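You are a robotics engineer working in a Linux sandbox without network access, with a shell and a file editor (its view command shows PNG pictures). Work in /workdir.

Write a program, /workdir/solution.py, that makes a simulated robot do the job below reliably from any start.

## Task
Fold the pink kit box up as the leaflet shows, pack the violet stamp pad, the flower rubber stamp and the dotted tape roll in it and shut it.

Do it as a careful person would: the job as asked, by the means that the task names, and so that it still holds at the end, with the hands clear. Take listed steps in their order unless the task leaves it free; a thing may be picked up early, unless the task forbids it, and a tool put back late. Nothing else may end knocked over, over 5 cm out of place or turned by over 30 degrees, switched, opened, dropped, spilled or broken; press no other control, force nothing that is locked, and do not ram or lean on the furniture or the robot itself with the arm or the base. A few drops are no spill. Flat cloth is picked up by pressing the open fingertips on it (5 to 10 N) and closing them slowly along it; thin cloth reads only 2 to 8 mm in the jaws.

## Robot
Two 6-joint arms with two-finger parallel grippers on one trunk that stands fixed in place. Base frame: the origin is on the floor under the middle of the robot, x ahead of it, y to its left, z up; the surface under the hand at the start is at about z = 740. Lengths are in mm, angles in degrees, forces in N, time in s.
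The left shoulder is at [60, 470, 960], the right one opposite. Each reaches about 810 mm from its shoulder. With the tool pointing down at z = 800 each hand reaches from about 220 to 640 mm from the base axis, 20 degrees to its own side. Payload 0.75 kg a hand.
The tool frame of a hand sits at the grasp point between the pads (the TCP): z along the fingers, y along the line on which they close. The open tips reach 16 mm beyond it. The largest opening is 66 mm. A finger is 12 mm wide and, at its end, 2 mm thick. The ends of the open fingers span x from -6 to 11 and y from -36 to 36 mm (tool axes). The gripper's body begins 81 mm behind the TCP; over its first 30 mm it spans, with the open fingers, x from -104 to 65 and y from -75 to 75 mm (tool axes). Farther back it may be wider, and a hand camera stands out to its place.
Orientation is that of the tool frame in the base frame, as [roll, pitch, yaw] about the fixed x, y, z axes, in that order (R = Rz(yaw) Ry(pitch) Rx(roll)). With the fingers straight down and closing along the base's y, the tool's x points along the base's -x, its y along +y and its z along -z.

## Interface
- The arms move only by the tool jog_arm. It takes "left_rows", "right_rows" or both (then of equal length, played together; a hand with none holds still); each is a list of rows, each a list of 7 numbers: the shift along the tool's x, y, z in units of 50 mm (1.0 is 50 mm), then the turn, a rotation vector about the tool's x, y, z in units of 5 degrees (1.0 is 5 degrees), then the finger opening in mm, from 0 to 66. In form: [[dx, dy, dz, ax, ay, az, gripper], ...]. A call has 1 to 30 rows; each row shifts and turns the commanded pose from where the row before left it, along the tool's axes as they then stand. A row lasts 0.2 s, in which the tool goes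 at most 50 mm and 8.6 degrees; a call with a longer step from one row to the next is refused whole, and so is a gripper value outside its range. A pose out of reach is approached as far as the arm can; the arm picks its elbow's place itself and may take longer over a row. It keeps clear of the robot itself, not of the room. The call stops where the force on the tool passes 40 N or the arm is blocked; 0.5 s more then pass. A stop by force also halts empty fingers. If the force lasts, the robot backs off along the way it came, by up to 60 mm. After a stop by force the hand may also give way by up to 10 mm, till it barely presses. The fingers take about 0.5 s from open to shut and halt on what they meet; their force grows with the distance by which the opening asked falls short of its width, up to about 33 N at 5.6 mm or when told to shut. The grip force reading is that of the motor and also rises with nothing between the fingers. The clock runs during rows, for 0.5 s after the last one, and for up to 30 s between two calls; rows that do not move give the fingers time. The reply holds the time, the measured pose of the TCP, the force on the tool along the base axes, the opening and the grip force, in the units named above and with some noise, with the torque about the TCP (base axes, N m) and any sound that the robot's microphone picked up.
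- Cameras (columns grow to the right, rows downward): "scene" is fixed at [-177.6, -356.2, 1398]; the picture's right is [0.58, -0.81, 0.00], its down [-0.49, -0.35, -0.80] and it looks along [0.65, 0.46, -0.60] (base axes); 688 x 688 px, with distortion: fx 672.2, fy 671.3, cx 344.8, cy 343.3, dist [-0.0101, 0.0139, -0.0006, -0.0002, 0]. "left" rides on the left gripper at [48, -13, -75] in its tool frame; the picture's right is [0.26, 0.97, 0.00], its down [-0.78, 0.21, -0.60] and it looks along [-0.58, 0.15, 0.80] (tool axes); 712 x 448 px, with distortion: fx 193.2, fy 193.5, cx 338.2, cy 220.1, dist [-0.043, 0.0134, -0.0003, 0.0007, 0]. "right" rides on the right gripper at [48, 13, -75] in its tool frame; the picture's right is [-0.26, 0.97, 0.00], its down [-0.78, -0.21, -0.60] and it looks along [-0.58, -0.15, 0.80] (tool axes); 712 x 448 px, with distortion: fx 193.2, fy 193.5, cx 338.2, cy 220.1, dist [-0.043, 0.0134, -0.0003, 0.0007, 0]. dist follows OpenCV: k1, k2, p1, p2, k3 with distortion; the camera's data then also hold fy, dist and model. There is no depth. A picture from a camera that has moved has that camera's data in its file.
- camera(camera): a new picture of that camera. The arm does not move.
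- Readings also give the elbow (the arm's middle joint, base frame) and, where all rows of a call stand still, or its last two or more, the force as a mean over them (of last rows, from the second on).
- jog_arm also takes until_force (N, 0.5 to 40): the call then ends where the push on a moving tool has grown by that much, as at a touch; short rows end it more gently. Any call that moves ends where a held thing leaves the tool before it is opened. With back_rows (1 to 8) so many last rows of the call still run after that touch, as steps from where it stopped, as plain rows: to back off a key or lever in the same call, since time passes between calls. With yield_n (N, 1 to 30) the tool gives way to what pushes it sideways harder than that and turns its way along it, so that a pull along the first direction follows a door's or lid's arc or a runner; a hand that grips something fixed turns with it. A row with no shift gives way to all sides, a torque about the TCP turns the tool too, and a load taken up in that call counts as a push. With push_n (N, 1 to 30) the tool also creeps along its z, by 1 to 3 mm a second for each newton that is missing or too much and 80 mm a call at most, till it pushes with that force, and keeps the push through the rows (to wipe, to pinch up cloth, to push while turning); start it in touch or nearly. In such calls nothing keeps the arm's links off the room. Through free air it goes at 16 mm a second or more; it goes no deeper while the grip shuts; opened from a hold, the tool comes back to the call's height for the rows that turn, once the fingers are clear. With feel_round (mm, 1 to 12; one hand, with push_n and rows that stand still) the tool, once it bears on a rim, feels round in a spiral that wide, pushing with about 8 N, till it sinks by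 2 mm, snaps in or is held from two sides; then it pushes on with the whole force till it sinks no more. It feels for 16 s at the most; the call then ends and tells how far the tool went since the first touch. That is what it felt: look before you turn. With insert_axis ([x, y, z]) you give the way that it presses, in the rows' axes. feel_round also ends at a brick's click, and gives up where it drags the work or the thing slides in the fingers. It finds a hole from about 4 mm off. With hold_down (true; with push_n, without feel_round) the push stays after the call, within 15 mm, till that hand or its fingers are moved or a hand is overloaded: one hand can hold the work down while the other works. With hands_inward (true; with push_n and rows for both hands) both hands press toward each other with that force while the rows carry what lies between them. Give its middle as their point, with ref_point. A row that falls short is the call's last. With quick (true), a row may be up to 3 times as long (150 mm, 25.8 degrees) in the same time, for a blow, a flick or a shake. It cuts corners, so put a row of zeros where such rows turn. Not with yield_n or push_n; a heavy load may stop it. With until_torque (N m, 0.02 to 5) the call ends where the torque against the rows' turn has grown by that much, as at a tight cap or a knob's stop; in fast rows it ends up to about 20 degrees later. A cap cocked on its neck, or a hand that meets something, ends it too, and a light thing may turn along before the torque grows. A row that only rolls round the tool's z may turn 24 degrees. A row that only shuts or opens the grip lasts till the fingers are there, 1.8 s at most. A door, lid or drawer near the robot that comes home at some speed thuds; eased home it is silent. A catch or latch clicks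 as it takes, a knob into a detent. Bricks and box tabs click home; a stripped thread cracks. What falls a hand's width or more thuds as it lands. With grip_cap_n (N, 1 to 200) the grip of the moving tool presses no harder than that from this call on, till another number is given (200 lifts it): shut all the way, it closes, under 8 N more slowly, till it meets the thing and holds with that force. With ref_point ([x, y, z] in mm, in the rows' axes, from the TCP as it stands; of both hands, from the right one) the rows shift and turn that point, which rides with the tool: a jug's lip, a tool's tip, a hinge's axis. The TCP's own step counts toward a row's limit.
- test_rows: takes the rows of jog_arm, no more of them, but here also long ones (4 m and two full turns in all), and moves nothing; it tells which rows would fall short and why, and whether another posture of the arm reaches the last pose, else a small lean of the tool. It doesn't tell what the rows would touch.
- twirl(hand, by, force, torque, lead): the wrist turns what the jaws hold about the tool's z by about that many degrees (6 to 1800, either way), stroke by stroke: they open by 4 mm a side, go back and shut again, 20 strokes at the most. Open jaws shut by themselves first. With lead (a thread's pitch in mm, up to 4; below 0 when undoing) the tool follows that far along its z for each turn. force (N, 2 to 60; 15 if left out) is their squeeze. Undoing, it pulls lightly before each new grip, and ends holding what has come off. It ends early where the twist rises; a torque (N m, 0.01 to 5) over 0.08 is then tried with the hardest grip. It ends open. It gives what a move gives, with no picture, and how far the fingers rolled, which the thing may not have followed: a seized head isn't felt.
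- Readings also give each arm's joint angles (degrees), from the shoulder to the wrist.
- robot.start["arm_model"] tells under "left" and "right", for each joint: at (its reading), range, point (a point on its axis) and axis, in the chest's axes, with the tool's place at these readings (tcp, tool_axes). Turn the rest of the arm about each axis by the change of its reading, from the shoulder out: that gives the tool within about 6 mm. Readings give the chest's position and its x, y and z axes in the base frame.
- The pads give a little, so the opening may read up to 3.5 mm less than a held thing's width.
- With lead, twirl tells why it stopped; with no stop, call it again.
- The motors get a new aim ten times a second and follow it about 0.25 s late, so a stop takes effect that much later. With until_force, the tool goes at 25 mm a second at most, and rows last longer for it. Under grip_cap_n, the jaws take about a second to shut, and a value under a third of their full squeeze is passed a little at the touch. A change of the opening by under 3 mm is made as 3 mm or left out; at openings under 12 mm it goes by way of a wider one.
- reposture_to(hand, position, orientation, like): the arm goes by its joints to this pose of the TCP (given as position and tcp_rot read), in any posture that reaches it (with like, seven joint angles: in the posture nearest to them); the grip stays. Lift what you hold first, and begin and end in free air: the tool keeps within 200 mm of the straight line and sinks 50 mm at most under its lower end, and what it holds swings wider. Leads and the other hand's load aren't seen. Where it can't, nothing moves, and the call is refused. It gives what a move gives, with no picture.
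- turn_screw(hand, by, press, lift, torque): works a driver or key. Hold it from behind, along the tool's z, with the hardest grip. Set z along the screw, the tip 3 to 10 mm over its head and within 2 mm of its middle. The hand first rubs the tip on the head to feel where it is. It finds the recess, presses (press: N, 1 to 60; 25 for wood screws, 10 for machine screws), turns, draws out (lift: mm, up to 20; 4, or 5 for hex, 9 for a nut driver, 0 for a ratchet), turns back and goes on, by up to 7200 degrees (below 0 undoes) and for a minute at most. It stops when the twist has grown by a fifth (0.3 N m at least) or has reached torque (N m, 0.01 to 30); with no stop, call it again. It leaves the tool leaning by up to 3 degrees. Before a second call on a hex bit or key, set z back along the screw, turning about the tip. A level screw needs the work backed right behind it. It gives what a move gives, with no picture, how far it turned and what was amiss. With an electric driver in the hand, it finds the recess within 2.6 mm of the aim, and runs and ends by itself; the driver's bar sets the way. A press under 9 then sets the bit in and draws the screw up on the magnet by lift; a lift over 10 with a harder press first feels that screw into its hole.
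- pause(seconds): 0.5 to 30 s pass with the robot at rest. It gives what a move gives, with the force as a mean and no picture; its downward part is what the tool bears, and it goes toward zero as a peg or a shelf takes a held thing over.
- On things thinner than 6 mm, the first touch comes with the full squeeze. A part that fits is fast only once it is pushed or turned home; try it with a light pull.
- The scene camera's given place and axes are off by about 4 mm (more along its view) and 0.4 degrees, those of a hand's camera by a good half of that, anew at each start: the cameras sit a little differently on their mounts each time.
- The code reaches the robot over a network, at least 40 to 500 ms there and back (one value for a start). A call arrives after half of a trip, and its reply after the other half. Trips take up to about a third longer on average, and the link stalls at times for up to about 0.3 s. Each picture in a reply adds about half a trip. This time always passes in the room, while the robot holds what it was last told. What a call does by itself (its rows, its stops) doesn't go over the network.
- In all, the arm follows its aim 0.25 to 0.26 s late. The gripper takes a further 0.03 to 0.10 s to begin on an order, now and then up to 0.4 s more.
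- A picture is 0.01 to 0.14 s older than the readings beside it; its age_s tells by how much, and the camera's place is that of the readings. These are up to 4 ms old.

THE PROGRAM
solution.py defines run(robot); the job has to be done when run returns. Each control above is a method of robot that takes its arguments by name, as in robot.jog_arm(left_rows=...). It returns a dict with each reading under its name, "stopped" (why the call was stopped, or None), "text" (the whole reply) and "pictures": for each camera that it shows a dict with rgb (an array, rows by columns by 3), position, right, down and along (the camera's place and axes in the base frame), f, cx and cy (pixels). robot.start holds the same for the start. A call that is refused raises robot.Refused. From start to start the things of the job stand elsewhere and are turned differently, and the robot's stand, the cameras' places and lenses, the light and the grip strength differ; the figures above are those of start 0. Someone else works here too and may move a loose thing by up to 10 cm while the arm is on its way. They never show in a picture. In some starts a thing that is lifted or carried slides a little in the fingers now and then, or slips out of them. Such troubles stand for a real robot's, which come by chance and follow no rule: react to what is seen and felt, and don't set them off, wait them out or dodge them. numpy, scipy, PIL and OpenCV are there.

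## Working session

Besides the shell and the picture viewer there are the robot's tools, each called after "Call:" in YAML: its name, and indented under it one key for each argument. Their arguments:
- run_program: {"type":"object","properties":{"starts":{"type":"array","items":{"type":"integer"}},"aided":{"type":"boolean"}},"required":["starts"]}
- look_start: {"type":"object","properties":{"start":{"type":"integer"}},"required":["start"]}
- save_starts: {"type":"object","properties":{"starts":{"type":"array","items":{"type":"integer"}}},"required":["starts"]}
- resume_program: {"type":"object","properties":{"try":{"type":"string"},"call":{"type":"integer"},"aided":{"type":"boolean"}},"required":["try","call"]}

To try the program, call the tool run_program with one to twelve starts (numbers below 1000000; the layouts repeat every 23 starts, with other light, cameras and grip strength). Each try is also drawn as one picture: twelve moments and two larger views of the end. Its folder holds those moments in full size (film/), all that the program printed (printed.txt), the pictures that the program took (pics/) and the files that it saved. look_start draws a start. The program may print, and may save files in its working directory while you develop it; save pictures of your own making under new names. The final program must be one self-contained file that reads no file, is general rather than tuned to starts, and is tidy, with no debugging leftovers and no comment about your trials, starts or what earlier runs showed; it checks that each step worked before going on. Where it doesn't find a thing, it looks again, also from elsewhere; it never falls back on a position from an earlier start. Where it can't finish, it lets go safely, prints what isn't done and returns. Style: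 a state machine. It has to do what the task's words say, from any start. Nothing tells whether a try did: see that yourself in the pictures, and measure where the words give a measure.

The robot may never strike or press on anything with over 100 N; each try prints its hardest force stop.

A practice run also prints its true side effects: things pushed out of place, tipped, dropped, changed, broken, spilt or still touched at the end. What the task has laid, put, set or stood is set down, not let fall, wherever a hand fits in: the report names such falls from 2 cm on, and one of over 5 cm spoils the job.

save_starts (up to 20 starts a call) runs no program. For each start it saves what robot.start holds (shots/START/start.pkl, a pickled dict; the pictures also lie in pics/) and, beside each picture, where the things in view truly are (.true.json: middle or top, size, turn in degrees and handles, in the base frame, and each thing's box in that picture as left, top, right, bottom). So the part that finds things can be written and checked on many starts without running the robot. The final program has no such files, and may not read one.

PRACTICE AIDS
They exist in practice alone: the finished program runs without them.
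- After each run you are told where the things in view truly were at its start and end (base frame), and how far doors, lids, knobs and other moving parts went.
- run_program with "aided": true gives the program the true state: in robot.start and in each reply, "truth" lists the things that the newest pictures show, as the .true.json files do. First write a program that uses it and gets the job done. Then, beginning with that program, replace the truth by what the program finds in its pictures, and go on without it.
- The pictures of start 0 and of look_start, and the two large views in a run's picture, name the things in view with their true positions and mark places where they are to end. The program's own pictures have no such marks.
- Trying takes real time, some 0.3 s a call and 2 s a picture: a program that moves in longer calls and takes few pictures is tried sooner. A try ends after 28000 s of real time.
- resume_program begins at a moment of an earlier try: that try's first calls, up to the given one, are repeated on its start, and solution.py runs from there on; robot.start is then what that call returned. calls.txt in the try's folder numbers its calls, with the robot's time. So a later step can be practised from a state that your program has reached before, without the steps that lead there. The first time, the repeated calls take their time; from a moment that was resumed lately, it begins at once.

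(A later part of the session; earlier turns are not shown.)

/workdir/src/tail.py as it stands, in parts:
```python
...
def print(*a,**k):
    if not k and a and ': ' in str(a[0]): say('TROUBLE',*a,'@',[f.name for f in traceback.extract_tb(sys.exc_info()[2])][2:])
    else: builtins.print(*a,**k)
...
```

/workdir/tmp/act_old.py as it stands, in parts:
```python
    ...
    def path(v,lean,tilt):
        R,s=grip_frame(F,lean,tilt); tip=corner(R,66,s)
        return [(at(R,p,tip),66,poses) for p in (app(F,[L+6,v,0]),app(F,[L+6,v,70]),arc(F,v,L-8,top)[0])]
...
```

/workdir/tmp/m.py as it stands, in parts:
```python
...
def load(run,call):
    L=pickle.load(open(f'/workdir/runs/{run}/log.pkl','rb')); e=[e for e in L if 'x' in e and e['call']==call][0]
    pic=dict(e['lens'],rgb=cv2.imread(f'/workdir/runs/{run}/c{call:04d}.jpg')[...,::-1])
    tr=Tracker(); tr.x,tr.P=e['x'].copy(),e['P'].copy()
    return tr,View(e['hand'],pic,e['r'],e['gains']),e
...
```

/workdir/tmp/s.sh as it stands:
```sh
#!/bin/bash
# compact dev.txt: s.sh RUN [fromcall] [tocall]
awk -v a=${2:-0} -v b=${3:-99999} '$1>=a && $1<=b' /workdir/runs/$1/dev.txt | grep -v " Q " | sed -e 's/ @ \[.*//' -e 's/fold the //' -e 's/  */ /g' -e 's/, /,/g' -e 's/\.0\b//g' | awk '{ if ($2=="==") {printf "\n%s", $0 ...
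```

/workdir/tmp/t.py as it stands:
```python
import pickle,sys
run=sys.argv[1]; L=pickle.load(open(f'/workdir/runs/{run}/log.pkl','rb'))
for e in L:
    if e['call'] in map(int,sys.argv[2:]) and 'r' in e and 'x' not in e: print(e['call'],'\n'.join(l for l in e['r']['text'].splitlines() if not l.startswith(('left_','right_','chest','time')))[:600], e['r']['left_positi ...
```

```bash
cd /workdir; cat src/tail.py; grep -n -A12 "TROUBLE pack" runs/055_start8/dev.txt | head -40; echo; W=900 tmp/s.sh 055_start11 | grep -E "front"; echo;  W=900 tmp/s.sh 055_start15 | grep -E "front"
```

```text
# ======== DEV ONLY
import pickle, time, traceback, builtins, functools
LOG=[]; OUT=open('dev.txt','w'); G={'calls':0,'truth':{},'depth':0,'t':0}
def say(*a): print(G['calls'],*a,file=OUT,flush=True)
def short(n): return ''.join(w[0] for w in n.split())
def tname(n): return n.replace('pink kit box ','').replace('lid wing','wing').replace('lid flap','flap')
class Spy:
    def __init__(s,robot): s.robot=robot; s.start=robot.start; s.Refused=robot.Refused
    def __getattr__(s,name):
        def call(**kw):
            if G['calls']>MAXC: raise SystemExit
            r=getattr(s.robot,name)(**kw); G['calls']+=1; G['t']=r.get('time',G['t'])
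            if name=='camera':
                G['truth']={tname(t['name']):t for t in r.get('truth',[])}
                cv2.imwrite(f'c{G["calls"]:04d}.jpg',r['pictures'][kw['camera']]['rgb'][...,::-1],[1,97,cv2.IMWRITE_JPEG_SAMPLING_FACTOR,cv2.IMWRITE_JPEG_SAMPLING_FACTOR_444])
            else:
                if r['stopped']: say('STOP',r['stopped'][:70])
                for l in r['text'].splitlines():
                    if l.startswith('heard'): say(l[:60])
                LOG.append(dict(call=G['calls'],r={k:v for k,v in r.items() if k not in('pictures','truth')}))
            return r
        return call
def wrap_fn(owner,name,after):
    f=getattr(owner,name) if owner else globals()[name]
    @functools.wraps(f)
    def g(*a,**k):
        out=f(*a,**k); after(out,*a,**k); return out
    setattr(owner,name,g) if owner else globals().__setitem__(name,g)
def overlay(tr,v,name):
    im=np.uint8(255*np.clip(v.rgb[...,::-1]/255,0,1)**.8)
    for P in outlines(tr.poses()): cv2.polylines(im,[np.int32(project(v.lens,tr.camera(v),P)*16)],True,(255,80,0),1,cv2.LINE_AA,4)
    cv2.imwrite(name,im)
_update=Tracker.update
def update(tr,v,fingers=False):
    e=dict(call=G['calls'],hand=v.hand,lens={k:x for k,x in v.lens.items() if k!='rgb'},r=G['rig'].reading,gains=G['rig'].gains[v.hand],x=tr.x.copy(),P=tr.P.copy(),truth=G['truth'])
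    e['r']={k:x for k,x in e['r'].items() if k not in('pictures','truth')}
    ok=_update(tr,v,fingers); LOG.append(e); overlay(tr,v,f'v{G["calls"]:04d}.jpg')
    if v.fit<.7: say('fit',v.hand,round(v.fit,2))
    return ok
Tracker.update=update
def tru(n): return G['truth'].get(n,{}).get('now')
def after_inspect(v,rig,hand,spot,axis,d,hinges=None):
    b=rig.tracker.box(); t=G['truth'].get('pink kit box')
    say(' insp',[int(x) for x in (*b[:2,3],yaw_of(b))],'' if hinges or not t else (*t['centre'][:2],t['yaw']),*[f'{short(n)} {rig.angle(n):.0f}/{tru(n)}' for n in hinges or {}])
wrap_fn(None,'inspect',after_inspect)
wrap_fn(None,'pry',lambda ok,rig,*a,**k:say(' pry'))
wrap_fn(None,'sweep',lambda _,rig,hand,name,*a:say(' sweep',round(a[4])))
wrap_fn(None,'move_item',lambda h,rig,item,goal,*a:say(' moved',item.name,h,np.round(goal[:2])))
FULL={'stamp pad':'violet stamp pad','rubber stamp':'flower rubber stamp','tape roll':'dotted tape roll'}
def after_find(out,item,view,*a):
    t=G['truth'].get(FULL[item.name]); LOG.append(dict(call=G['calls'],item=item.name,out=out,camera=a[0],lens={k:x for k,x in view.lens.items() if k!='rgb'},gains=G['rig'].gains[view.hand],truth=t))
    if out[0]>.1 and (not t or out[0]<.4 or out[2]!=item.flat_size or norm(out[1][:2]-t['centre'][:2])>14): say(' item?',item.name,round(out[0],2),np.round(out[1]),out[2][2],t and (t['centre'],t['yaw'],t['tilt']))
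wrap_fn(Item,'find',after_find)
_choose=choose
def choose(options,rating,cost,purpose):
    o=_choose(options,rating,cost,purpose); m=rating(*o)
    if m<.3: say(' tight',purpose,np.array(o).tolist(),round(m,2))
    return o
def print(*a,**k):
    if not k and a and ': ' in str(a[0]): say('TROUBLE',*a,'@',[f.name for f in traceback.extract_tb(sys.exc_info()[2])][2:])
    else: builtins.print(*a,**k)
import sys
def probe(rig,tag,cams=('right',)):
    t={}
    for c in cams: rig.robot.camera(camera=c); t.update(G['truth'])
    r=rig.reading
    say(' P',tag,*[f"{short(n)}={e['now']:.0f}" for n,e in sorted(t.items()) if 'now' in e and any(k in n for k in PROBE[1:])],*[f"{h[0]}:F{np.round(r[h+'_ft_force']).astype(int).tolist()}m{np.round(rig.miss(h)).astype(int).tolist()}g{r[h+'_gripper_width']:.0f}" for h in PROBEH])
_follow=Rig.follow
def follow(rig,hand,path,**o):
    if PROBE and any(f.name in PROBE[0].split('+') for f in traceback.extract_stack()[-3:-1]) and len(path)>2:
        for i in range(0,len(path),CHUNK): _follow(rig,hand,path[i:i+CHUNK],**o); probe(rig,i+CHUNK,PROBEC)
    else: _follow(rig,hand,path,**o)
Rig.follow=follow
_play=Rig.play
def play(rig,tracks,*a,**o):
    _play(rig,tracks,*a,**o); st=[f.name for f in traceback.extract_stack()]
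    for fns,keys in PLAYP:
        hit=[n for n in st if n in fns.split('+')]
        if hit and not {'travel','park','inspect','touch','settle'}&set(st) and ('push_lid' not in hit or 'shut' in st):
            rig.robot.camera(camera='scene'); t=G['truth']; r=rig.reading; b=t.get('pink kit box')
            say(' Q',hit[-1],*[f"{short(n)}={e['now']:.0f}" for n,e in sorted(t.items()) if 'now' in e and any(k in n for k in keys.split(','))],b and np.round(b['centre'][:2]).astype(int).tolist(),*[f"{h[0]}:F{np.round(r[h+'_ft_force']).astype(int).tolist()}m{np.round(rig.miss(h)).astype(int).tolist()}" for h in tracks]); break
Rig.play=play
PLAYP=[]; MAXC=1150
CHUNK=4; PROBEH=('right',); PROBEC=('scene','right')
def staged(name,f):
    def g(rig,*a):
        if name==UNTIL: raise KeyboardInterrupt
        robot,rig.robot=rig.robot,None; rig.reading={k:x for k,x in rig.reading.items() if k not in('pictures','truth')}
        pickle.dump(dict(rig.__dict__,state=name,arms={h:x.__dict__ for h,x in rig.arms.items()},tracker=rig.tracker.__dict__,table=rig.table and rig.table.__dict__,items=[(i.place,i.size) for i in rig.items]),open(f'm{G["calls"]}.pkl','wb')); rig.robot=robot
        say('==',name,round(G['t'])); f(rig,*a)
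    return g
for _n,(_f,*_a) in STATES.items(): STATES[_n]=(staged(_n,_f),*_a)
def run(robot):
    rig=G['rig']=Rig(Spy(robot)); state='survey'
    if RESUME:
        ds=[(pickle.load(open(f'/workdir/runs/{r}/m{c}.pkl','rb')),int(c)) for r,c in RESUME]
        d,G['calls']=min(ds,key=lambda e:abs(e[0]['reading']['time']-robot.start['time'])); state=d.pop('state'); d.pop('robot')
        for h,x in d.pop('arms').items(): rig.arms[h].__dict__.update(x)
        rig.tracker.__dict__.update(d.pop('tracker')); t=d.pop('table')
        if t: rig.table=Table.__new__(Table); rig.table.__dict__.update(t)
        for i,(p,s) in zip(rig.items,d.pop('items')): i.place,i.size=p,s
        rig.__dict__.update(d); say('resumed')
    try: work(rig,state)
    except KeyboardInterrupt: staged(UNTIL+' ',lambda r:None)(rig); d=pickle.load(open(f'm{G["calls"]}.pkl','rb')); d['state']=UNTIL; pickle.dump(d,open(f'm{G["calls"]}.pkl','wb'))
    except SystemExit: say('ABORT')
    except Exception: say(traceback.format_exc()[-600:]); raise
    finally: pickle.dump(LOG,open('log.pkl','wb'))
71:703 TROUBLE pack the items: a place is out of the right hand's reach @ ['pack', 'g', 'move_item', 'travel', 'swing', 'joints']
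72-704 == pack the items 1822
73-707  insp [404, -67, -1] (403.0, -69.0, -3.0)
74:710 TROUBLE pack the items: a place is out of the right hand's reach @ ['pack', 'g', 'move_item', 'travel', 'swing', 'joints']
75-711 == pack the items 1841
76-714  insp [403, -67, -1] (403.0, -69.0, -3.0)
77:717 TROUBLE pack the items: a place is out of the right hand's reach @ ['pack', 'g', 'move_item', 'travel', 'swing', 'joints']

319 == right front ear 731 | [408,110,-1] rfe 0/-0 rs 81/79.8 | [399,-62,-3] (404,-63,-3) | [396,-63,-3] rfe 74/76.6 rs 83/80.1
374 == left front ear 870 | [397,-63,-3] lfe -1/-0.6 ls 84/82.4 | [396,-61,-3] lfe 86/87.6 ls 86/82.8
401 == front 959 | [397,-62,-3] wt -2/-0 |422 pry | [397,-56,-2] wt 8/12.2 |444 heard: click,click |447 TROUBLE front: the right hand is held back
460 == front 1077 |461 TROUBLE front: the right hand is held back
462 == front 1087 |463 TROUBLE front: the right hand is held back

292 == right front ear 715 | [410,110,0] rfe 0/0 rs 77/77.4 |324 fit left 0.66 | [395,-63,-3] (393,-68,-4) | [395,-64,-3] rfe 74/76.3 rs 80/77.6
349 == left front ear 864 | [395,-64,-3] lfe 0/-1 ls 82/81 |362 fit right 0.6 | [395,-64,-3] lfe 84/87.4 ls 86/81.5
377 == front 959 | [395,-63,-3] wt -2/-0 |399 pry | [395,-57,-3] wt 12/13 |413 fit right 0.69 |419 STOP stopped in row 3 (right hand): the force on the tool passed its limit  |419 TROUBLE front: a move was stopped
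429 == front 1068 | [391,-60,-4] fw 55/51.8 |436 fit left 0.6 |442 fit right 0.61 |448 STOP stopped in row 3 (right hand): the force on the tool passed its limit  |448 TROUBLE front: a move was stopped
457 == front 1133 |461 fit right 0.65 |461 fit right 0.41 | [382,-60,-3] fw 66/52.1 |464 fit left 0.52 |470 fit right 0.18 |470 TROUBLE front: the box is not where it was
```

```bash
cd /workdir; cat src/4_fold.py
```

```text
# ---------------------------------------------------------------- folding

def across(F, lean, tilt, side):
    """Tool axes that close across a crease, leant out over the flat panel and tilted along the crease."""
    return F[:3, :3] @ Ry(rad(lean)) @ Rx(-rad(tilt)) @ fingers_down([side, 0])


def has_card(rig, hand):
    return 1.2 < rig.opening(hand) < 4.8


# changes from one try at prying to the next: less inset, shift along the crease, and the grip's force
PRY_WAYS = (0, 0, 9), (0, 6, 9), (3, -6, 10), (0, 0, 10), (3, 6, 11), (5, -6, 9)


def pry(rig, hand, attempt, name, inset, along, side, top=24):
    """Bends a flat panel off the table far enough for a fingertip to get under its edge: one fingertip
    presses just inside the crease, the other takes the edge gently, and the hand rocks inward."""
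    less, shift, cap = PRY_WAYS[attempt % len(PRY_WAYS)]
    inset, along = inset - less * (inset > 10), along + shift
    depth, press = DEPTH[name], 24
    opening = depth + inset + 4
    level = deg(2 * HALF / opening) + .2

    def rocked(lean, height, shut=True):
        a = rad(max(-lean, 0))
        span = inset * np.cos(a) + np.sqrt(depth ** 2 - (inset * np.sin(a)) ** 2) if shut else opening
        return across(F, lean, 0, side), app(F, [-inset, along, HALF + height]), PAD - [0, side * span / 2, 0]

    def rock(leans, forces, **options):
        rig.follow(hand, [(at(*rocked(a, height)), depth - 8, DOWN * f) for a, f in zip(leans, forces)], **options)

    def has_edge():
        return rig.reading[hand + '_gripper_force'] > 3.5 and rig.opening(hand) > depth - 3
    F = rig.tracker.crease(name)
    travel(rig, hand, at(*rocked(level, 14, False)), opening)
    rig.see(hand, 5)
    F = rig.tracker.crease(name)
    rig.go(hand, at(*rocked(level, 7, False)), free=True)
    rig.settle(hand)
    height, lean = touch(rig, hand, *rocked(level, 0, False), press), 0
    rock([level] * 7 + list(np.linspace(level, -.5, 16)), [press] * 23, grip_cap_n=cap)
    for leans in np.array_split(np.arange(-1.5, -top - .1, -1.4), 3):
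        if has_edge():
            rock(leans, [press] * len(leans))
            lean = leans[-1]
    if has_edge():
        rig.wait(6)
        rig.tracker.expect(name, 14, 4)
    rock(lean * np.linspace(1, .5, 5), press * np.array([.8, .6, .4, .3, .2]))
    rig.follow(hand, [(up(rig.aim(hand), z), opening, ZERO) for z in (1, 3, 6, 9, 14, 25, 36, 40)],
               grip_cap_n=FULL_GRIP)


def sweep(rig, hand, name, along, lean, tilt, side, top, spots):
    """One fingertip gets under the panel's edge and carries it over to the top angle, where it takes its set."""
    depth = DEPTH[name]

    def finger(x, z):
        R = across(F, lean, tilt, side)
        return at(R, app(F, [x, along, z]), lowest_tip(R, 66, side))

    def behind(angle, out=0):
        overlap = np.interp(angle, [min(first, 49), 50, 90], [np.clip(depth * np.sin(rad(first)) - 3, 1, 11), 11, 14])
        u, t = radial(angle)
        x, _, z = depth * u - HALF * t - overlap * radial(max(angle, 84.3 - lean))[0]
        return finger(x + out, z)

    def pushing(angle):
        u, t = radial(angle)
        push = 4 * t * min((angle - first + 10) / 35, 1) - 5 * u * np.clip((75 - angle) / 30, 0, 1)
        return behind(angle), 66, F[:3, :3] @ push

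    def reached():
        x, _, z = app(inv(F) @ rig.now(hand), lowest_tip(across(F, lean, tilt, side), 66, side))
        return deg(np.arctan2(z, x)) % 360
    F, first = rig.tracker.crease(name), rig.angle(name)
    hold(rig, OTHER[hand], spots, [(behind(a), 66) for a in np.linspace(first, top, 5)],
         panel_poses(rig.tracker.box(), {**rig.tracker.angles(), name: top}))
    x, _, z = depth * radial(first)[0]
    travel(rig, hand, finger(x + 13, z + 18), 66)
    rig.see(hand)
    F, first = rig.tracker.crease(name), max(rig.angle(name), 8)
    x, _, z = depth * radial(first)[0]
    rig.go(hand, finger(x + 13, max(z, 16)), finger(x + 13, max(z - 13, 3)), step=8, free=True)
    angle = top - 10
    rig.follow(hand, [(behind(first, out), 66, ZERO) for out in (9, 5, 2, 0)]
               + [pushing(a) for a in [*np.arange(first + 3, angle - 2, 4.), angle]])
    rig.tracker.expect(name, KEEPS * top, 6)
    rig.wait(3)
    while reached() < top - 1.5 and angle < top + 14:
        angle += np.clip(.7 * (top - reached()), 2, 6)
        rig.follow(hand, [pushing(angle)])
        rig.wait(2)
    rig.wait(30)
    rig.follow(hand, [(behind(a), 66, ZERO) for a in np.arange(top - 5, KEEPS * top - 25, -8.)])
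    rig.go(hand, up(rig.aim(hand), 60), step=20)
    park(rig, hand)
    unhold(rig, OTHER[hand])
    park(rig, OTHER[hand])


def twist_ear(rig, hand, name, side, top, spots):
    """Takes an ear of a standing side wall between the pads and turns it inward."""
    wall = PANELS[name][0]

    def grasp(angle, wall_angle=86):
        F = crease(panel_poses(rig.tracker.box(), {wall: wall_angle}), name)
        u, t = radial(angle)
        return at(fingers_down(F[:3, :3] @ t * side), app(F, 39 * u + [0, np.sign(F[2, 1]) * 126, 0]), PAD)
    hold(rig, OTHER[hand], spots, [(grasp(a), 3) for a in np.linspace(0, top, 7)])
    travel(rig, hand, up(grasp(rig.angle(name), rig.angle(wall)), 30), 24)
    rig.see(hand)
    first, leaning = rig.angle(name), rig.angle(wall)
    rig.go(hand, grasp(first, leaning), step=8, free=True)
    rig.jaws(hand, 0)
    if not has_card(rig, hand):
        raise Trouble(f'the fingers missed the {name}')
    rig.follow(hand, [(grasp(a, np.interp(a, [first, first + 30], [leaning, 86])), 0, ZERO)
                      for a in np.linspace(first, top, 27)[1:]])
    rig.tracker.expect(name, KEEPS * top - 3, 6)
    if not has_card(rig, hand):
        raise Trouble(f'the {name} slipped from the fingers')
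    rig.wait(30)
    rig.follow(hand, [(grasp(a), 0, ZERO) for a in np.arange(top - 6, KEEPS * top - 3, -7.)])
    rig.jaws(hand, 20, rows=2)
    rig.go(hand, up(rig.aim(hand), 40))
    park(rig, hand)
    unhold(rig, OTHER[hand])
    park(rig, OTHER[hand])


def clasp(rig, hand, path):
    """Holds the left side wall upright between the pads and presses the box on the table by it."""
    def grasp(y, tilt, side, out=0, height=0):
        F = rig.tracker.crease('left side')
        way = F[:3, 1] @ rig.tracker.box()[:3, 1]
        return at(across(F, 0, tilt * way, side), app(F, [out, y * way, 12 + height]), PAD)
    avoid = swept(rig, OTHER[hand], path)
    option = choose(product((20, 30), (-40, -30, -20, 20, 30, 40), (1, -1)),
                    lambda *o: rate(rig, hand, [(grasp(*o), 3, None), (grasp(*o, 0, 60), 30, None)], avoid),
                    lambda y, tilt, side: y / 200, 'hold the side wall')
    travel(rig, hand, grasp(*option, 5, 55), 34)
    rig.see(hand)
    rig.go(hand, grasp(*option, 5), step=10, free=True)
    rig.go(hand, grasp(*option, 1), grasp(*option), grasp(*option), grip=0, grip_cap_n=FULL_GRIP)
    if not has_card(rig, hand):
        raise Trouble('the fingers missed the side wall')
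    rig.holder = hand
    rig.go(hand, rig.aim(hand), push=DOWN * 18)


# The roll of the front: rows since the line before; angles of the front wall, wall top and inner wall; how far
# along the inner wall the fingertip is; the hand's lean and opening; the push across and along the inner wall.
ROLL = np.array([
    (0, 0, 12, 0, 39.3, 42, 0, 1, -4),
    (5, 17, 27, 9, 34.5, 42, 0, 1.6, -2),
    (3, 38, 25, 8, 34.5, 39, 0, 2, 0),
    (7, 82, 20, 5, 6.5, 26, 0, 3, 0),       # close to the crease, so that it is the wall top that gives
    (3, 90, 27, 5, 8.5, 23, 0, 4, 2),
    (6, 90, 55, 11, 17.5, 20, 0, 6, 4),
    (3, 90, 64, 13, 21, 19, 0, 6, 3),
    (4, 72, 40, 10, 19, 22, 0, 2, 0),       # easing off lets the ears spring back
    (4, 78, 40, 10, 34.5, 22, 46, 2, 0),
    (3, 89, 50, 12, 34.5, 20, 48, 3, 0),
    (4, 89, 68, 12, 34.5, 18, 48, 4, 0),
    (16, 89, 90, 15, 34.5, 15, 44, 4, -1),
    (7, 90, 90, 42, 34.5, 10, 35, 5, -1)])
REROLL = np.array([                         # for a front that has sprung open again
    (0, 48, 45, 50, 34.5, 25, 52, 0, 0),
    (4, 52, 50, 58, 34.5, 25, 42, 1, 0),
    (10, 89, 52, 55, 34.5, 18, 45, 3, 0),
    (10, 90, 85, 55, 34.5, 10, 33, 4, -1)])
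LOCKED = {'front wall': 89.5, 'wall top': 82, 'inner wall': 97, 'left side': 89, 'right side': 89,
          'left front ear': 89.5, 'right front ear': 89.5}


def roll_path(F, keys, side=-1):
    """The inner finger raises the front wall and curls the wall top and the inner wall over the ears,
    and the outer one backs the front wall."""
    path, rows = [], np.cumsum(keys[:, 0])
    for row in np.arange(rows[-1] + 1):
        front, top, inner, reach, lean, opening, *push = [np.interp(row, rows, column) for column in keys.T[1:]]
        total = front + top + inner
        u, t = radial(total)
        p = WALL * radial(front)[0] + 6.6 * radial(front + top)[0] + 47.5 * u - HALF * t
        p -= (47.5 - reach) * radial(max(total, 114 - lean))[0]
        tip = PAD - [0, side * (opening / 2 + np.interp(total, [165, 190], [2.5, 0])), 0]
        push = (push[0] * t + push[1] * u) * [total < 195, 1, 1]
        path.append((at(across(F, lean, 0, side), app(F, p), tip), opening, F[:3, :3] @ push))
    return path


def roll_front(rig, hand, keys):
    path = roll_path(rig.tracker.crease('front wall'), keys)
    clasp(rig, OTHER[hand], path[::6])
    out = pose(p=rig.tracker.crease('front wall')[:3, 0] * 12)
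    travel(rig, hand, up(out @ path[0][0], 30), path[0][1])
    rig.see(hand)
    path = roll_path(rig.tracker.crease('front wall'), keys)
    rig.go(hand, out @ path[0][0], step=8, free=True)
    rig.follow(hand, path, grip_cap_n=18)
    for name, angle in ('front wall', 48), ('wall top', 51), ('inner wall', 61):
        rig.tracker.expect(name, angle, 5)


def lock_front(rig, hand, side=-1):
    """Pinches the inner wall against the front wall, strokes it down with a light grip so that its tabs find
    their slots, and presses on the wall top till they click."""
    F = rig.tracker.crease('front wall')
    R = across(F, 0, 0, side)

    def pinch(opening, height, grip, force=0):
        return at(R, app(F, [HALF, 0, height]), PAD + [0, side * opening / 2, 0]), grip, DOWN * force
    rig.follow(hand, [pinch(w, z, w) for w, z in ((34, 19), (33, 15), (31, 12), (28, 8), (25, 7))])
    for _ in range(3):
        opening = rig.opening(hand)
        rig.follow(hand, [pinch(opening + (10 - opening) * t, 7 + 6 * t, 0)
                          for t in np.clip(np.arange(-2, 13) / 10, 0, 1)], grip_cap_n=FULL_GRIP)
        rig.follow(hand, [pinch(10, z, 0, f) for z, f in ((12, 0), (11, 0), (10, 2), (9, 4), (9, 6), (9, 8), (9, 8))])
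        if rig.opening(hand) < 10.5:
            break
    if not 6 < rig.opening(hand) < 12:
        raise Trouble('the inner wall is not down')
    rig.follow(hand, [pinch(10, 9, 0, f) for f in (8, 8, 11, 14, 17, 20, 22, 22, 22)], grip_cap_n=10)
    rig.follow(hand, [pinch(10, 9, 26, f) for f in (22, 18, 14)], grip_cap_n=FULL_GRIP)
    rig.go(hand, pinch(10, 9, 26)[0])
    rig.go(hand, up(rig.aim(hand), 58))
    for along in 0, 45, -45:
        if rig.clicks < 2:
            place = app(F, [-3.5, along, WALL + 3])
            rig.go(hand, *[at(R, place + [0, 0, 12], PAD)] * 2, grip=0, free=True)
            touch(rig, hand, R, place, PAD, 20)
            unhold(rig, hand)
    if rig.clicks:
        for name, angle in LOCKED.items():
            rig.tracker.expect(name, angle, 1)
    park(rig, hand)
    rig.go(OTHER[hand], rig.aim(OTHER[hand]))
    rig.jaws(OTHER[hand], 30, rows=2)
    rig.go(OTHER[hand], up(rig.aim(OTHER[hand]), 55))
    park(rig, OTHER[hand])


def on_lid(F, back, lid):
    """The row for a fingertip that bears on the outside of the lid, near its far edge, at these angles."""
    u, t = radial(back + lid)
    lean = np.interp(back + lid, [10, 45, 120, 180], [38, 50, 40, 35])
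    overlap = np.interp(back + lid, [5, 15, 50, 110], [10, 22, 22, 28])
    R = F[:3, :3] @ Ry(rad(lean)) @ fingers_down([0, 1])
    p = WALL * radial(back)[0] + LID * u - HALF * t - overlap * radial(max(back + lid, 108 - lean))[0]
    corner = max((-6, 11), key=lambda x: x * (F[:3, :3] @ t) @ R[:, 0])
    return at(R, app(F, p), [corner, 0, TIP]), 20, F[:3, :3] @ t * np.interp(back + lid, [20, 90, 180], [.5, 1.5, 2])


def lid_path(F, *stops):
    """The path that takes back wall and lid through the given pairs of angles."""
    stops = np.array(stops, float)
    lengths = np.r_[0, np.cumsum(np.abs(np.diff(stops, axis=0)).sum(1))]
    return [on_lid(F, np.interp(s, lengths, stops[:, 0]), np.interp(s, lengths, stops[:, 1]))
            for s in np.linspace(0, lengths[-1], int(lengths[-1] / 4) + 2)]


def get_behind_lid(rig, hand):
    """Brings the fingertip to the start of a lid path and gives the angles at which that begins."""
    F, first = rig.tracker.crease('back wall'), (rig.angle('back wall'), rig.angle('lid'))
    start = pose(p=F[:3, 0] * 30 if sum(first) < 110 else -DOWN * 15) @ on_lid(F, *first)[0]
    travel(rig, hand, up(start, 30), 20)
    rig.go(hand, start, free=True)
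    return first


def push_lid(rig, hand, *stops):
    """Follows a lid path a few degrees at a time, and gives up if the lid is blocked."""
    path = lid_path(rig.tracker.crease('back wall'), *stops)
    for first in range(0, len(path), 5):
        rig.follow(hand, path[first:first + 5])
        if rig.miss(hand)[2] > 7 and sum(stops[-1]) > 120:
            raise Trouble('the lid is blocked')


def lift_lid(rig, hand):
    """Takes the near wing lightly and lifts the lid by it, so that it stays off the table."""
    def grasp(angle, out=0):
        box, (u, t) = rig.tracker.box(), radial(angle)
        place = app(rig.tracker.crease('back wall'), 118 * u + (24 + out) * t) - 87 * box[:3, 0]
        return at(box[:3, :3] @ Rx(-rad(6)) @ fingers_down([1, 0]), place, PAD - [0, 0, 6])
    first = max(rig.angle('back wall'), 0)
    travel(rig, hand, grasp(first, 45), 24)
    rig.see(hand, 3)
    rig.go(hand, grasp(first), step=8, free=True)
    rig.jaws(hand, 0, rows=6, cap=9)
    if not has_card(rig, hand):
        raise Trouble('the fingers missed the wing')
    rig.follow(hand, [(grasp(a), 0, ZERO) for a in np.arange(first + 3, 51, 3.)])
    rig.tracker.expect('back wall', 16, 6)
    rig.wait(10)
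    rig.follow(hand, [(grasp(a), 0, ZERO) for a in np.arange(46, 20, -4.)])
    rig.jaws(hand, 24, rows=2)
    rig.go(hand, grasp(22, 45), step=12)


def steady(rig, hand):
    """Presses on the wall top with the hand leant outward, out of the lid's way."""
    def contact(height=0):
        F = rig.tracker.crease('front wall')
        R = across(F, 34, 0, -1)
        return R, app(F, [-6, 0, WALL + HALF + height]), PAD
    travel(rig, hand, at(*contact(20)), 0)
    rig.see(hand, 3)
    rig.go(hand, at(*contact(8)), free=True)
    rig.settle(hand)
    rig.holder = hand
    if abs(touch(rig, hand, *contact(), 10)) > 6:
        raise Trouble('the fingertips missed the wall top')


def tuck(rig, hand):
    """The fingertips bend the flap inward and go down with it while the other hand lowers it into the box."""
    other, F = OTHER[hand], rig.tracker.crease('back wall')
    R = across(rig.tracker.crease('front wall'), 45, 0, -1)

    def finger(out, height):
        return at(R, app(F, [-out, 0, WALL + height]), PAD)
    rig.go(hand, rig.aim(hand))
    rig.go(hand, finger(148, 14), finger(161, 42), step=8)
    push_lid(rig, other, (90, 51), (90, 64))
    rig.go(hand, finger(140, 36), finger(124, 29), step=4)
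    tracks = {hand: [], other: []}
    for lid in np.arange(65, 78):
        T, grip, push = on_lid(F, 90, lid)
        out, height = np.interp(lid, (64, 70.5, 77), (124, 126, 131)), np.interp(lid, (64, 70.5, 77), (29, 15, 10))
        tracks[other].append((rig.joints(other, T), grip, push))
        tracks[hand].append((rig.joints(hand, finger(out, height)), 0, ZERO))
    rig.play(tracks)
    rig.go(hand, finger(142, 16), finger(175, 45), step=8)


def press_lid(rig, hand):
    """Holds the lid down till its creases have taken their set, and lifts off slowly."""
    rig.go(hand, rig.aim(hand), push=DOWN * 8)
    for name, angle in ('back wall', 88), ('lid', 89):
        rig.tracker.expect(name, angle, 2)
    rig.wait(30)
    rig.wait(20)
    rig.go(hand, rig.aim(hand))
    rig.go(hand, up(rig.aim(hand), 40), step=2)
```

```bash
cd /workdir; grep -n "TROUBLE\|STOP" runs/055_start11/dev.txt runs/055_start15/dev.txt; python3 tmp/l.py 055_start11 436 463 right; cat tmp/l.py; ls runs/055_start11 | head -20; ls runs/055_start11/film
```

```text
runs/055_start11/dev.txt:7:67 TROUBLE place the blank: a finger came down on the rubber stamp @ ['bring_to', 'clear_the_way', 'g', 'move_item']
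runs/055_start11/dev.txt:42:447 TROUBLE fold the front: the right hand is held back @ ['fold_front', 'lock_front', 'go', 'follow', 'follow', 'play', 'play']
runs/055_start11/dev.txt:44:461 TROUBLE fold the front: the right hand is held back @ ['fold_front', 'g', 'inspect', 'look_down', 'travel', 'play', 'play']
runs/055_start11/dev.txt:46:463 TROUBLE fold the front: the right hand is held back @ ['fold_front', 'g', 'inspect', 'look_down', 'travel', 'play', 'play']
runs/055_start15/dev.txt:42:419 STOP stopped in row 3 (right hand): the force on the tool passed its limit 
runs/055_start15/dev.txt:43:419 TROUBLE fold the front: a move was stopped @ ['fold_front', 'lock_front', 'follow', 'follow', 'play', 'play']
runs/055_start15/dev.txt:48:448 STOP stopped in row 3 (right hand): the force on the tool passed its limit 
runs/055_start15/dev.txt:49:448 TROUBLE fold the front: a move was stopped @ ['fold_front', 'lock_front', 'follow', 'follow', 'play', 'play']
runs/055_start15/dev.txt:56:470 TROUBLE fold the front: the box is not where it was @ ['fold_front', 'roll_front', 'see']
437 1022 r [406, -262, 754] F[-4, -2, 4] g0.0
438 1028 r [403, -122, 824] F[8, 7, -2] g0.0
439 1035 r [406, -115, 795] F[-6, -7, 8] g42.2
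440 1038 r [405, -112, 785] F[-6, -5, 7] g34.2
441 1039 r [401, -110, 770] F[6, 6, 2] g25.9
442 1044 r [399, -120, 771] F[4, 6, -4] g8.3
443 1046 r [400, -120, 770] F[-2, 3, 18] g8.3
444 1048 r [398, -120, 760] F[1, 4, 17] g9.1
445 1050 r [398, -121, 761] F[-3, -4, 1] g25.9
446 1051 r [399, -123, 761] F[8, 9, 5] g26.6
447 1052 r [386, -131, 797] F[2, 6, -9] g26.9
448 1054 r [377, -134, 782] F[10, 13, 2] g27.4
449 1055 r [371, -140, 778] F[2, 4, 0] g47.4
450 1056 r [367, -142, 798] F[0, 2, -8] g47.8
451 1058 r [360, -144, 786] F[11, 14, 3] g49.1
452 1060 r [359, -144, 787] F[-2, -4, 0] g65.8
453 1061 r [350, -152, 803] F[6, 9, -7] g65.9
454 1062 r [348, -158, 828] F[2, 4, -4] g65.8
455 1067 r [260, -418, 976] F[6, 3, 2] g65.8
456 1068 r [260, -419, 976] F[5, 3, 2] g65.8
457 1069 r [260, -419, 976] F[7, 2, 2] g65.8
458 1071 r [260, -419, 976] F[5, 3, 1] g65.8
459 1072 r [260, -419, 976] F[4, 3, 1] g65.8
460 1077 r [259, -419, 975] F[4, 3, 1] g65.8
461 1082 r [396, -124, 880] F[-7, -8, 0] g65.8
462 1087 r [260, -420, 976] F[5, 3, 2] g65.8
463 1092 r [396, -126, 879] F[-7, -8, 0] g65.8
import pickle,sys,numpy as np
sys.path.insert(0,'/workdir/tmp')
run,a,b=sys.argv[1],int(sys.argv[2]),int(sys.argv[3])
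L=pickle.load(open(f'/workdir/runs/{run}/log.pkl','rb'))
for e in L:
    if a<=e['call']<=b and 'r' in e and 'x' not in e:
        r=e['r']; print(e['call'],round(r['time']),*[f"{h[0]} {np.round(r[h+'_position']).astype(int).tolist()} F{np.round(r[h+'_ft_force']).astype(int).tolist()} g{r[h+'_gripper_width']:.1f}" for h in (sys.argv[4:] or ('left','right')) if h+'_position' in r])
c0004.jpg
c0006.jpg
c0008.jpg
c0010.jpg
c0012.jpg
c0014.jpg
c0016.jpg
c0018.jpg
c0021.jpg
c0023.jpg
c0025.jpg
c0027.jpg
c0029.jpg
c0031.jpg
c0034.jpg
c0036.jpg
c0039.jpg
c0041.jpg
c0043.jpg
c0045.jpg
00_0s.png
01_41s.png
02_71s.png
03_114s.png
04_172s.png
05_215s.png
06_301s.png
07_407s.png
08_587s.png
09_845s.png
10_944s.png
11_1096s.png
```

```bash
cd /workdir; python3 tmp/l.py 055_start15 408 430 right; python3 tmp/t.py 055_start15 417 418 419 | cut -c1-600; python3 tmp/t.py 055_start11 446 447 448 449 | cut -c1-900
```

```text
408 1019 r [394, -221, 908] F[6, 4, -1] g65.5
409 1020 r [394, -222, 909] F[4, 5, -1] g65.5
410 1021 r [394, -222, 909] F[5, 4, -2] g65.5
411 1025 r [397, -255, 864] F[7, 2, -3] g0.0
412 1026 r [400, -257, 795] F[-5, -1, 4] g0.0
414 1028 r [403, -261, 768] F[-5, -2, 5] g0.0
415 1035 r [397, -136, 830] F[9, 4, -2] g0.0
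416 1042 r [403, -131, 803] F[-6, -8, 9] g41.7
417 1044 r [403, -128, 803] F[-11, -13, 20] g34.7
418 1046 r [401, -123, 805] F[-3, -1, 28] g27.3
419 1047 r [402, -123, 804] F[3, 5, 2] g35.1
420 1048 r [405, -127, 805] F[-1, -4, -2] g13.7
421 1050 r [405, -125, 806] F[5, 4, 1] g33.1
422 1051 r [402, -127, 835] F[0, -2, -5] g33.5
423 1052 r [401, -126, 859] F[0, -1, -5] g33.5
424 1057 r [270, -397, 1026] F[6, 3, 4] g33.5
425 1058 r [269, -398, 1026] F[5, 2, 3] g33.5
426 1060 r [269, -398, 1026] F[5, 2, 3] g33.5
427 1061 r [269, -398, 1026] F[5, 3, 2] g33.5
428 1063 r [269, -398, 1026] F[4, 1, 2] g33.5
429 1068 r [269, -398, 1026] F[4, 2, 1] g33.5
430 1073 r [405, -123, 910] F[-8, -10, 0] g65.9
417 right joints allow a turn about the tool's z of: [130.0, -220.0] [305.1, -28.8, 769.4] [402.9, -127.7, 802.8]
418 right joints allow a turn about the tool's z of: [120.0, -230.0] [305.3, -28.7, 769.4] [401.4, -122.6, 804.7]
419 right joints allow a turn about the tool's z of: [120.0, -230.0]
stops so far: 1, the hardest at 40 N
stopped in row 3 (right hand): the force on the tool passed its limit at 40 N (the readings are from after the stop); the commanded pose is now the measured one [305.1, -28.4, 769.8] [401.6, -123.0, 804.5]
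446 right joints allow a turn about the tool's z of: [130.0, -220.0] [312.4, -28.6, 770.4] [398.7, -123.0, 760.7]
447 right joints allow a turn about the tool's z of: [130.0, -220.0] [311.0, -29.5, 770.0] [385.7, -131.1, 796.7]
448 right joints allow a turn about the tool's z of: [130.0, -220.0] [310.8, -29.7, 769.9] [376.8, -134.1, 782.3]
449 right joints allow a turn about the tool's z of: [130.0, -220.0] [310.6, -29.6, 769.9] [370.7, -140.5, 777.8]
```

```bash
cd /workdir; cat tmp/t.py; python3 - <<'E'
import pickle
L=pickle.load(open('runs/055_start11/log.pkl','rb'))
for e in L:
    if e['call'] in (445,446,447,448) and 'r' in e and 'x' not in e:
        print(e['call'], e['r']['text'][:1200], '\n')
E
sed -n '443,450p' runs/055_start11/calls.txt | cut -c1-400
```

```text
import pickle,sys
run=sys.argv[1]; L=pickle.load(open(f'/workdir/runs/{run}/log.pkl','rb'))
for e in L:
    if e['call'] in map(int,sys.argv[2:]) and 'r' in e and 'x' not in e: print(e['call'],'\n'.join(l for l in e['r']['text'].splitlines() if not l.startswith(('left_','right_','chest','time')))[:600], e['r']['left_position'], e['r']['right_position'])
445 time: 1049.7
left_position: [312.4, -28.6, 770.4]
left_tcp_rot: [-177.6, -20.1, -95.4]
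left_ft_force: [-0.4, -0.9, 18.7]
left_wrist_torque: [-0.11, 0.08, 0.09]
left_gripper_width: 1.9
left_gripper_force: 25.5
left_joint angles: [59.7, 44.6, 0.0, 81.0, 15.9, 37.6, 133.5]
left_elbow: [188.0, 251.9, 1132.0]
right_position: [398.4, -121.2, 760.6]
right_tcp_rot: [177.5, -0.5, 177.2]
right_ft_force: [-3.4, -3.8, 1.0]
right_wrist_torque: [0.13, -0.07, 0.05]
right_gripper_width: 25.9
right_gripper_force: 0.1
right_joint angles: [45.0, 41.7, 0.0, 86.2, 2.7, 50.6, 46.1]
right_elbow: [231.9, -297.0, 1144.0]
right hand out of reach, approached as far as the arm can: row 1 (row 1: the arm can't take that pose from this posture; short by 0.0 mm and 5.0 degrees)
right joints allow a turn about the tool's z of: [130.0, -220.0]
chest position: [-0.3, 0.0, 959.9]
chest axes: [[1.0, 0.0, 0.0002], [0.0, 1.0, 0.0], [-0.0002, 0.0, 1.0]] 

446 time: 1050.7
left_position: [312.4, -28.6, 770.4]
left_tcp_rot: [-177.6, -20.1, -95.4]
left_ft_force: [-0.9, -1.4, 19.2]
left_wrist_torque: [-0.07, 0.14, 0.08]
left_gripper_width: 1.9
left_gripper_force: 25.2
left_joint angles: [59.7, 44.6, 0.0, 81.0, 15.9, 37.6, 133.5]
left_elbow: [188.0, 251.9, 1132.0]
right_position: [398.7, -123.0, 760.7]
right_tcp_rot: [174.0, 2.3, 177.2]
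right_ft_force: [7.6, 8.6, 4.9]
right_wrist_torque: [0.01, 0.07, -0.12]
right_gripper_width: 26.6
right_gripper_force: 1.7
right_joint angles: [44.7, 39.4, 0.0, 91.2, 3.5, 43.6, 44.9]
right_elbow: [227.8, -304.0, 1153.9]
right joints allow a turn about the tool's z of: [130.0, -220.0]
chest position: [-0.3, 0.0, 959.9]
chest axes: [[1.0, 0.0, 0.0003], [0.0, 1.0, -0.0001], [-0.0003, 0.0001, 1.0]] 

447 time: 1052.2
left_position: [311.0, -29.5, 770.0]
left_tcp_rot: [-177.4, -20.1, -96.0]
left_ft_force: [1.0, -1.5, 18.3]
left_wrist_torque: [-0.03, 0.01, -0.05]
left_gripper_width: 2.1
left_gripper_force: 24.9
left_joint angles: [59.9, 44.6, 0.0, 81.0, 15.8, 37.5, 133.2]
left_elbow: [187.0, 251.0, 1132.0]
right_position: [385.7, -131.1, 796.7]
right_tcp_rot: [175.9, 0.2, 177.9]
right_ft_force: [1.9, 6.0, -9.2]
right_wrist_torque: [0.13, -0.2, 0.12]
right_gripper_width: 26.9
right_gripper_force: 2.7
right_joint angles: [45.0, 34.2, 0.0, 92.3, 3.4, 50.4, 45.0]
right_elbow: [213.7, -315.8, 1175.0]
right joints allow a turn about the tool's z of: [130.0, -220.0]
chest position: [-0.2, 0.0, 959.9]
chest axes: [[1.0, 0.0, 0.0001], [0.0, 1.0, -0.0001], [-0.0001, 0.0001, 1.0]] 

448 time: 1053.6
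left_position: [310.8, -29.7, 769.9]
left_tcp_rot: [-177.4, -20.1, -96.0]
left_ft_force: [-0.8, -2.2, 17.8]
left_wrist_torque: [-0.08, 0.22, -0.19]
left_gripper_width: 2.2
left_gripper_force: 24.9
left_joint angles: [60.0, 44.6, 0.0, 81.0, 15.8, 37.5, 133.2]
left_elbow: [187.0, 251.0, 1132.0]
right_position: [376.8, -134.1, 782.3]
right_tcp_rot: [173.7, 2.5, 178.4]
right_ft_force: [10.2, 12.7, 1.7]
right_wrist_torque: [-0.05, 0.05, -0.12]
right_gripper_width: 27.4
right_gripper_force: 3.6
right_joint angles: [45.6, 33.2, 0.0, 98.0, 3.7, 42.5, 44.4]
right_elbow: [210.0, -317.1, 1178.1]
right joints allow a turn about the tool's z of: [130.0, -220.0]
chest position: [-0.2, 0.1, 959.9]
chest axes: [[1.0, 0.0, 0.0001], [0.0, 1.0, -0.0001], [-0.0001, 0.0001, 1.0]] 

443 1045.5 s jog_arm
444 1047.9 s jog_arm
445 1049.7 s jog_arm
446 1050.7 s jog_arm
447 1052.2 s jog_arm
448 1053.6 s jog_arm
449 1055.0 s jog_arm
450 1056.5 s jog_arm
```

```bash
cd /workdir; python3 - <<'E'
import pickle,sys,glob
sys.path.insert(0,'tmp')
import numpy as np
from prog import *
L=pickle.load(open('runs/055_start11/log.pkl','rb'))
R={e['call']:e['r'] for e in L if 'r' in e and 'x' not in e}
for c,r in R.items():
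    if 380<c<464 and abs(r['right_position'][1]+400)<30: print(c,r['right_position'],r['right_tcp_rot'])
import re
for f in sorted(glob.glob('runs/05[3-5]*/log.pkl')):
    for e in pickle.load(open(f,'rb')):
        if 'r' in e and 'x' not in e:
            for l in e['r']['text'].splitlines():
                if 'out of reach' in l or 'short' in l: print(f[5:16],e['call'],l[:200], np.round(e['r']['left_position']), np.round(e['r']['right_position']))
E
```

```text
381 [281.6, -392.1, 1020.0] [176.4, 3.0, -158.7]
382 [281.5, -392.1, 1020.0] [176.4, 3.0, -158.7]
383 [281.5, -392.2, 1019.9] [176.4, 3.0, -158.7]
395 [284.7, -390.7, 1021.0] [177.0, 2.9, -158.6]
396 [284.5, -390.7, 1020.9] [177.0, 2.8, -158.7]
397 [284.4, -390.8, 1020.8] [177.0, 2.8, -158.7]
398 [284.2, -391.0, 1020.6] [177.0, 2.8, -158.7]
399 [283.8, -391.3, 1020.0] [177.0, 2.7, -158.7]
455 [260.5, -418.5, 976.2] [175.1, 5.8, -159.0]
456 [260.3, -418.6, 976.0] [175.1, 5.8, -159.0]
457 [260.1, -418.7, 975.9] [175.1, 5.8, -159.0]
458 [259.9, -418.6, 975.7] [175.1, 5.8, -159.0]
459 [259.8, -418.6, 975.6] [175.0, 5.7, -159.0]
460 [259.1, -419.0, 975.2] [175.0, 5.7, -159.1]
462 [259.8, -420.0, 976.4] [174.9, 5.9, -159.2]
053_start1/ 166 left hand out of reach, approached as far as the arm can: row 3 (row 3: the arm would meet the robot's body; short by 4.0 mm and 0.0 degrees) [266. 144. 775.] [417.  58. 754.]
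053_start3/ 191 left hand out of reach, approached as far as the arm can: row 3 (row 3: the arm would meet the robot's body; short by 5.0 mm and 0.0 degrees) [258. 150. 775.] [411.  54. 754.]
053_start4/ 164 left hand out of reach, approached as far as the arm can: row 4 (row 4: the arm would meet the robot's body; short by 6.0 mm and 0.0 degrees) [257. 154. 777.] [423.  57. 764.]
053_start4/ 165 left hand out of reach, approached as far as the arm can: row 1 (row 1: the arm would meet the robot's body; short by 14.0 mm and 1.0 degrees) [257. 154. 777.] [423.  57. 764.]
053_start4/ 167 left hand out of reach, approached as far as the arm can: row 1 (row 1: the arm would meet the robot's body; short by 16.0 mm and 1.0 degrees) [251. 152. 776.] [423.  57. 764.]
053_start4/ 188 left hand out of reach, approached as far as the arm can: row 3 (row 3: the arm would meet the robot's body; short by 6.0 mm and 0.0 degrees) [257. 153. 777.] [423.  58. 764.]
053_start4/ 189 left hand out of reach, approached as far as the arm can: row 1 (row 1: the arm would meet the robot's body; short by 13.0 mm and 1.0 degrees) [257. 153. 777.] [423.  58. 764.]
053_start4/ 191 left hand out of reach, approached as far as the arm can: row 1 (row 1: the arm would meet the robot's body; short by 23.0 mm and 1.0 degrees) [260. 155. 772.] [423.  58. 764.]
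053_start4/ 213 left hand out of reach, approached as far as the arm can: row 3 (row 3: the arm would meet the robot's body; short by 6.0 mm and 0.0 degrees) [257. 153. 777.] [424.  58. 764.]
053_start4/ 214 left hand out of reach, approached as far as the arm can: row 1 (row 1: the arm would meet the robot's body; short by 13.0 mm and 1.0 degrees) [257. 153. 777.] [424.  58. 764.]
053_start4/ 215 left hand out of reach, approached as far as the arm can: row 4 (row 4: the arm would meet the robot's body; short by 3.0 mm and 0.0 degrees) [257. 153. 777.] [424.  58. 764.]
053_start4/ 216 left hand out of reach, approached as far as the arm can: row 1 (row 1: the arm would meet the robot's body; short by 15.0 mm and 1.0 degrees) [251. 152. 775.] [424.  58. 764.]
053_start4/ 238 left hand out of reach, approached as far as the arm can: row 3 (row 3: the arm would meet the robot's body; short by 6.0 mm and 0.0 degrees) [255. 151. 777.] [422.  58. 764.]
053_start4/ 239 left hand out of reach, approached as far as the arm can: row 1 (row 1: the arm would meet the robot's body; short by 16.0 mm and 1.0 degrees) [254. 150. 777.] [422.  58. 764.]
053_start4/ 240 left hand out of reach, approached as far as the arm can: row 4 (row 4: the arm would meet the robot's body; short by 3.0 mm and 0.0 degrees) [255. 150. 776.] [422.  58. 764.]
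053_start4/ 241 left hand out of reach, approached as far as the arm can: row 1 (row 1: the arm would meet the robot's body; short by 17.0 mm and 1.0 degrees) [250. 150. 775.] [422.  58. 764.]
053_start4/ 242 left hand out of reach, approached as far as the arm can: row 1 (row 1: the arm would meet the robot's body; short by 4.0 mm and 0.0 degrees) [249. 152. 775.] [422.  58. 764.]
053_start4/ 244 left hand out of reach, approached as far as the arm can: row 2 (row 2: the arm would meet the robot's body; short by 9.0 mm and 0.0 degrees) [244. 159. 798.] [422.  58. 764.]
053_start4/ 265 left hand out of reach, approached as far as the arm can: row 3 (row 3: the arm would meet the robot's body; short by 5.0 mm and 0.0 degrees) [255. 151. 777.] [422.  58. 764.]
053_start4/ 266 left hand out of reach, approached as far as the arm can: row 1 (row 1: the arm would meet the robot's body; short by 14.0 mm and 1.0 degrees) [255. 152. 777.] [422.  58. 764.]
053_start4/ 267 left hand out of reach, approached as far as the arm can: row 4 (row 4: the arm would meet the robot's body; short by 4.0 mm and 0.0 degrees) [255. 152. 777.] [422.  58. 764.]
053_start4/ 268 left hand out of reach, approached as far as the arm can: row 1 (row 1: the arm would meet the robot's body; short by 20.0 mm and 1.0 degrees) [252. 151. 776.] [422.  58. 764.]
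053_start5/ 181 left hand out of reach, approached as far as the arm can: row 1 (row 1: the arm would meet the robot's body; short by 3.0 mm and 0.0 degrees) [254. 131. 768.] [ 279. -408. 1018.]
053_start5/ 182 left hand out of reach, approached as far as the arm can: row 1 (row 1: the arm would meet the robot's body; short by 3.0 mm and 0.0 degrees) [254. 131. 768.] [ 279. -408. 1018.]
053_start5/ 183 left hand out of reach, approached as far as the arm can: row 1 (row 1: the arm would meet the robot's body; short by 4.0 mm and 0.0 degrees) [254. 131. 768.] [ 279. -408. 1018.]
053_start5/ 184 left hand out of reach, approached as far as the arm can: row 1 (row 1: the arm would meet the robot's body; short by 6.0 mm and 0.0 degrees) [254. 131. 768.] [ 279. -408. 1018.]
053_start5/ 186 left hand out of reach, approached as far as the arm can: row 1 (row 1: the arm would meet the robot's body; short by 20.0 mm and 3.0 degrees) [254. 132. 768.] [ 279. -409. 1018.]
053_start5/ 187 left hand out of reach, approached as far as the arm can: row 1 (row 1: the arm would meet the robot's body; short by 7.0 mm and 0.0 degrees) [254. 130. 768.] [ 279. -409. 1018.]
053_start5/ 198 left hand out of reach, approached as far as the arm can: row 1 (row 1: the arm would meet the robot's body; short by 6.0 mm and 1.0 degrees) [264. 126. 766.] [ 279. -409. 1018.]
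053_start5/ 202 left hand out of reach, approached as far as the arm can: row 1 (row 1: the arm would meet the robot's body; short by 21.0 mm and 4.0 degrees) [264. 126. 762.] [ 279. -409. 1018.]
053_start5/ 217 left hand out of reach, approached as far as the arm can: row 1 (row 1: the arm would meet the robot's body; short by 5.0 mm and 1.0 degrees) [272. 135. 762.] [ 279. -409. 1018.]
053_start6/ 224 left hand out of reach, approached as far as the arm can: row 3 (row 3: the arm would meet the robot's body; short by 8.0 mm and 1.0 degrees) [259. 142. 776.] [423.  49. 763.]
055_start11 445 right hand out of reach, approached as far as the arm can: row 1 (row 1: the arm can't take that pose from this posture; short by 0.0 mm and 5.0 degrees) [312. -29. 770.] [ 398. -121.  761.]
055_start11 452 right hand out of reach, approached as far as the arm can: row 1 (row 1: the arm can't take that pose from this posture; short by 0.0 mm and 3.0 degrees) [310. -30. 770.] [ 359. -144.  787.]
055_start8/ 462 right hand out of reach, approached as far as the arm can: row 1 (row 1: the arm can't take that pose from this posture; short by 0.0 mm and 4.0 degrees) [314. -30. 770.] [ 402. -121.  760.]
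055_start9/ 503 right hand out of reach, approached as far as the arm can: row 1 (row 1: the arm can't take that pose from this posture; short by 0.0 mm and 5.0 degrees) [304. -28. 766.] [ 395. -122.  771.]
```

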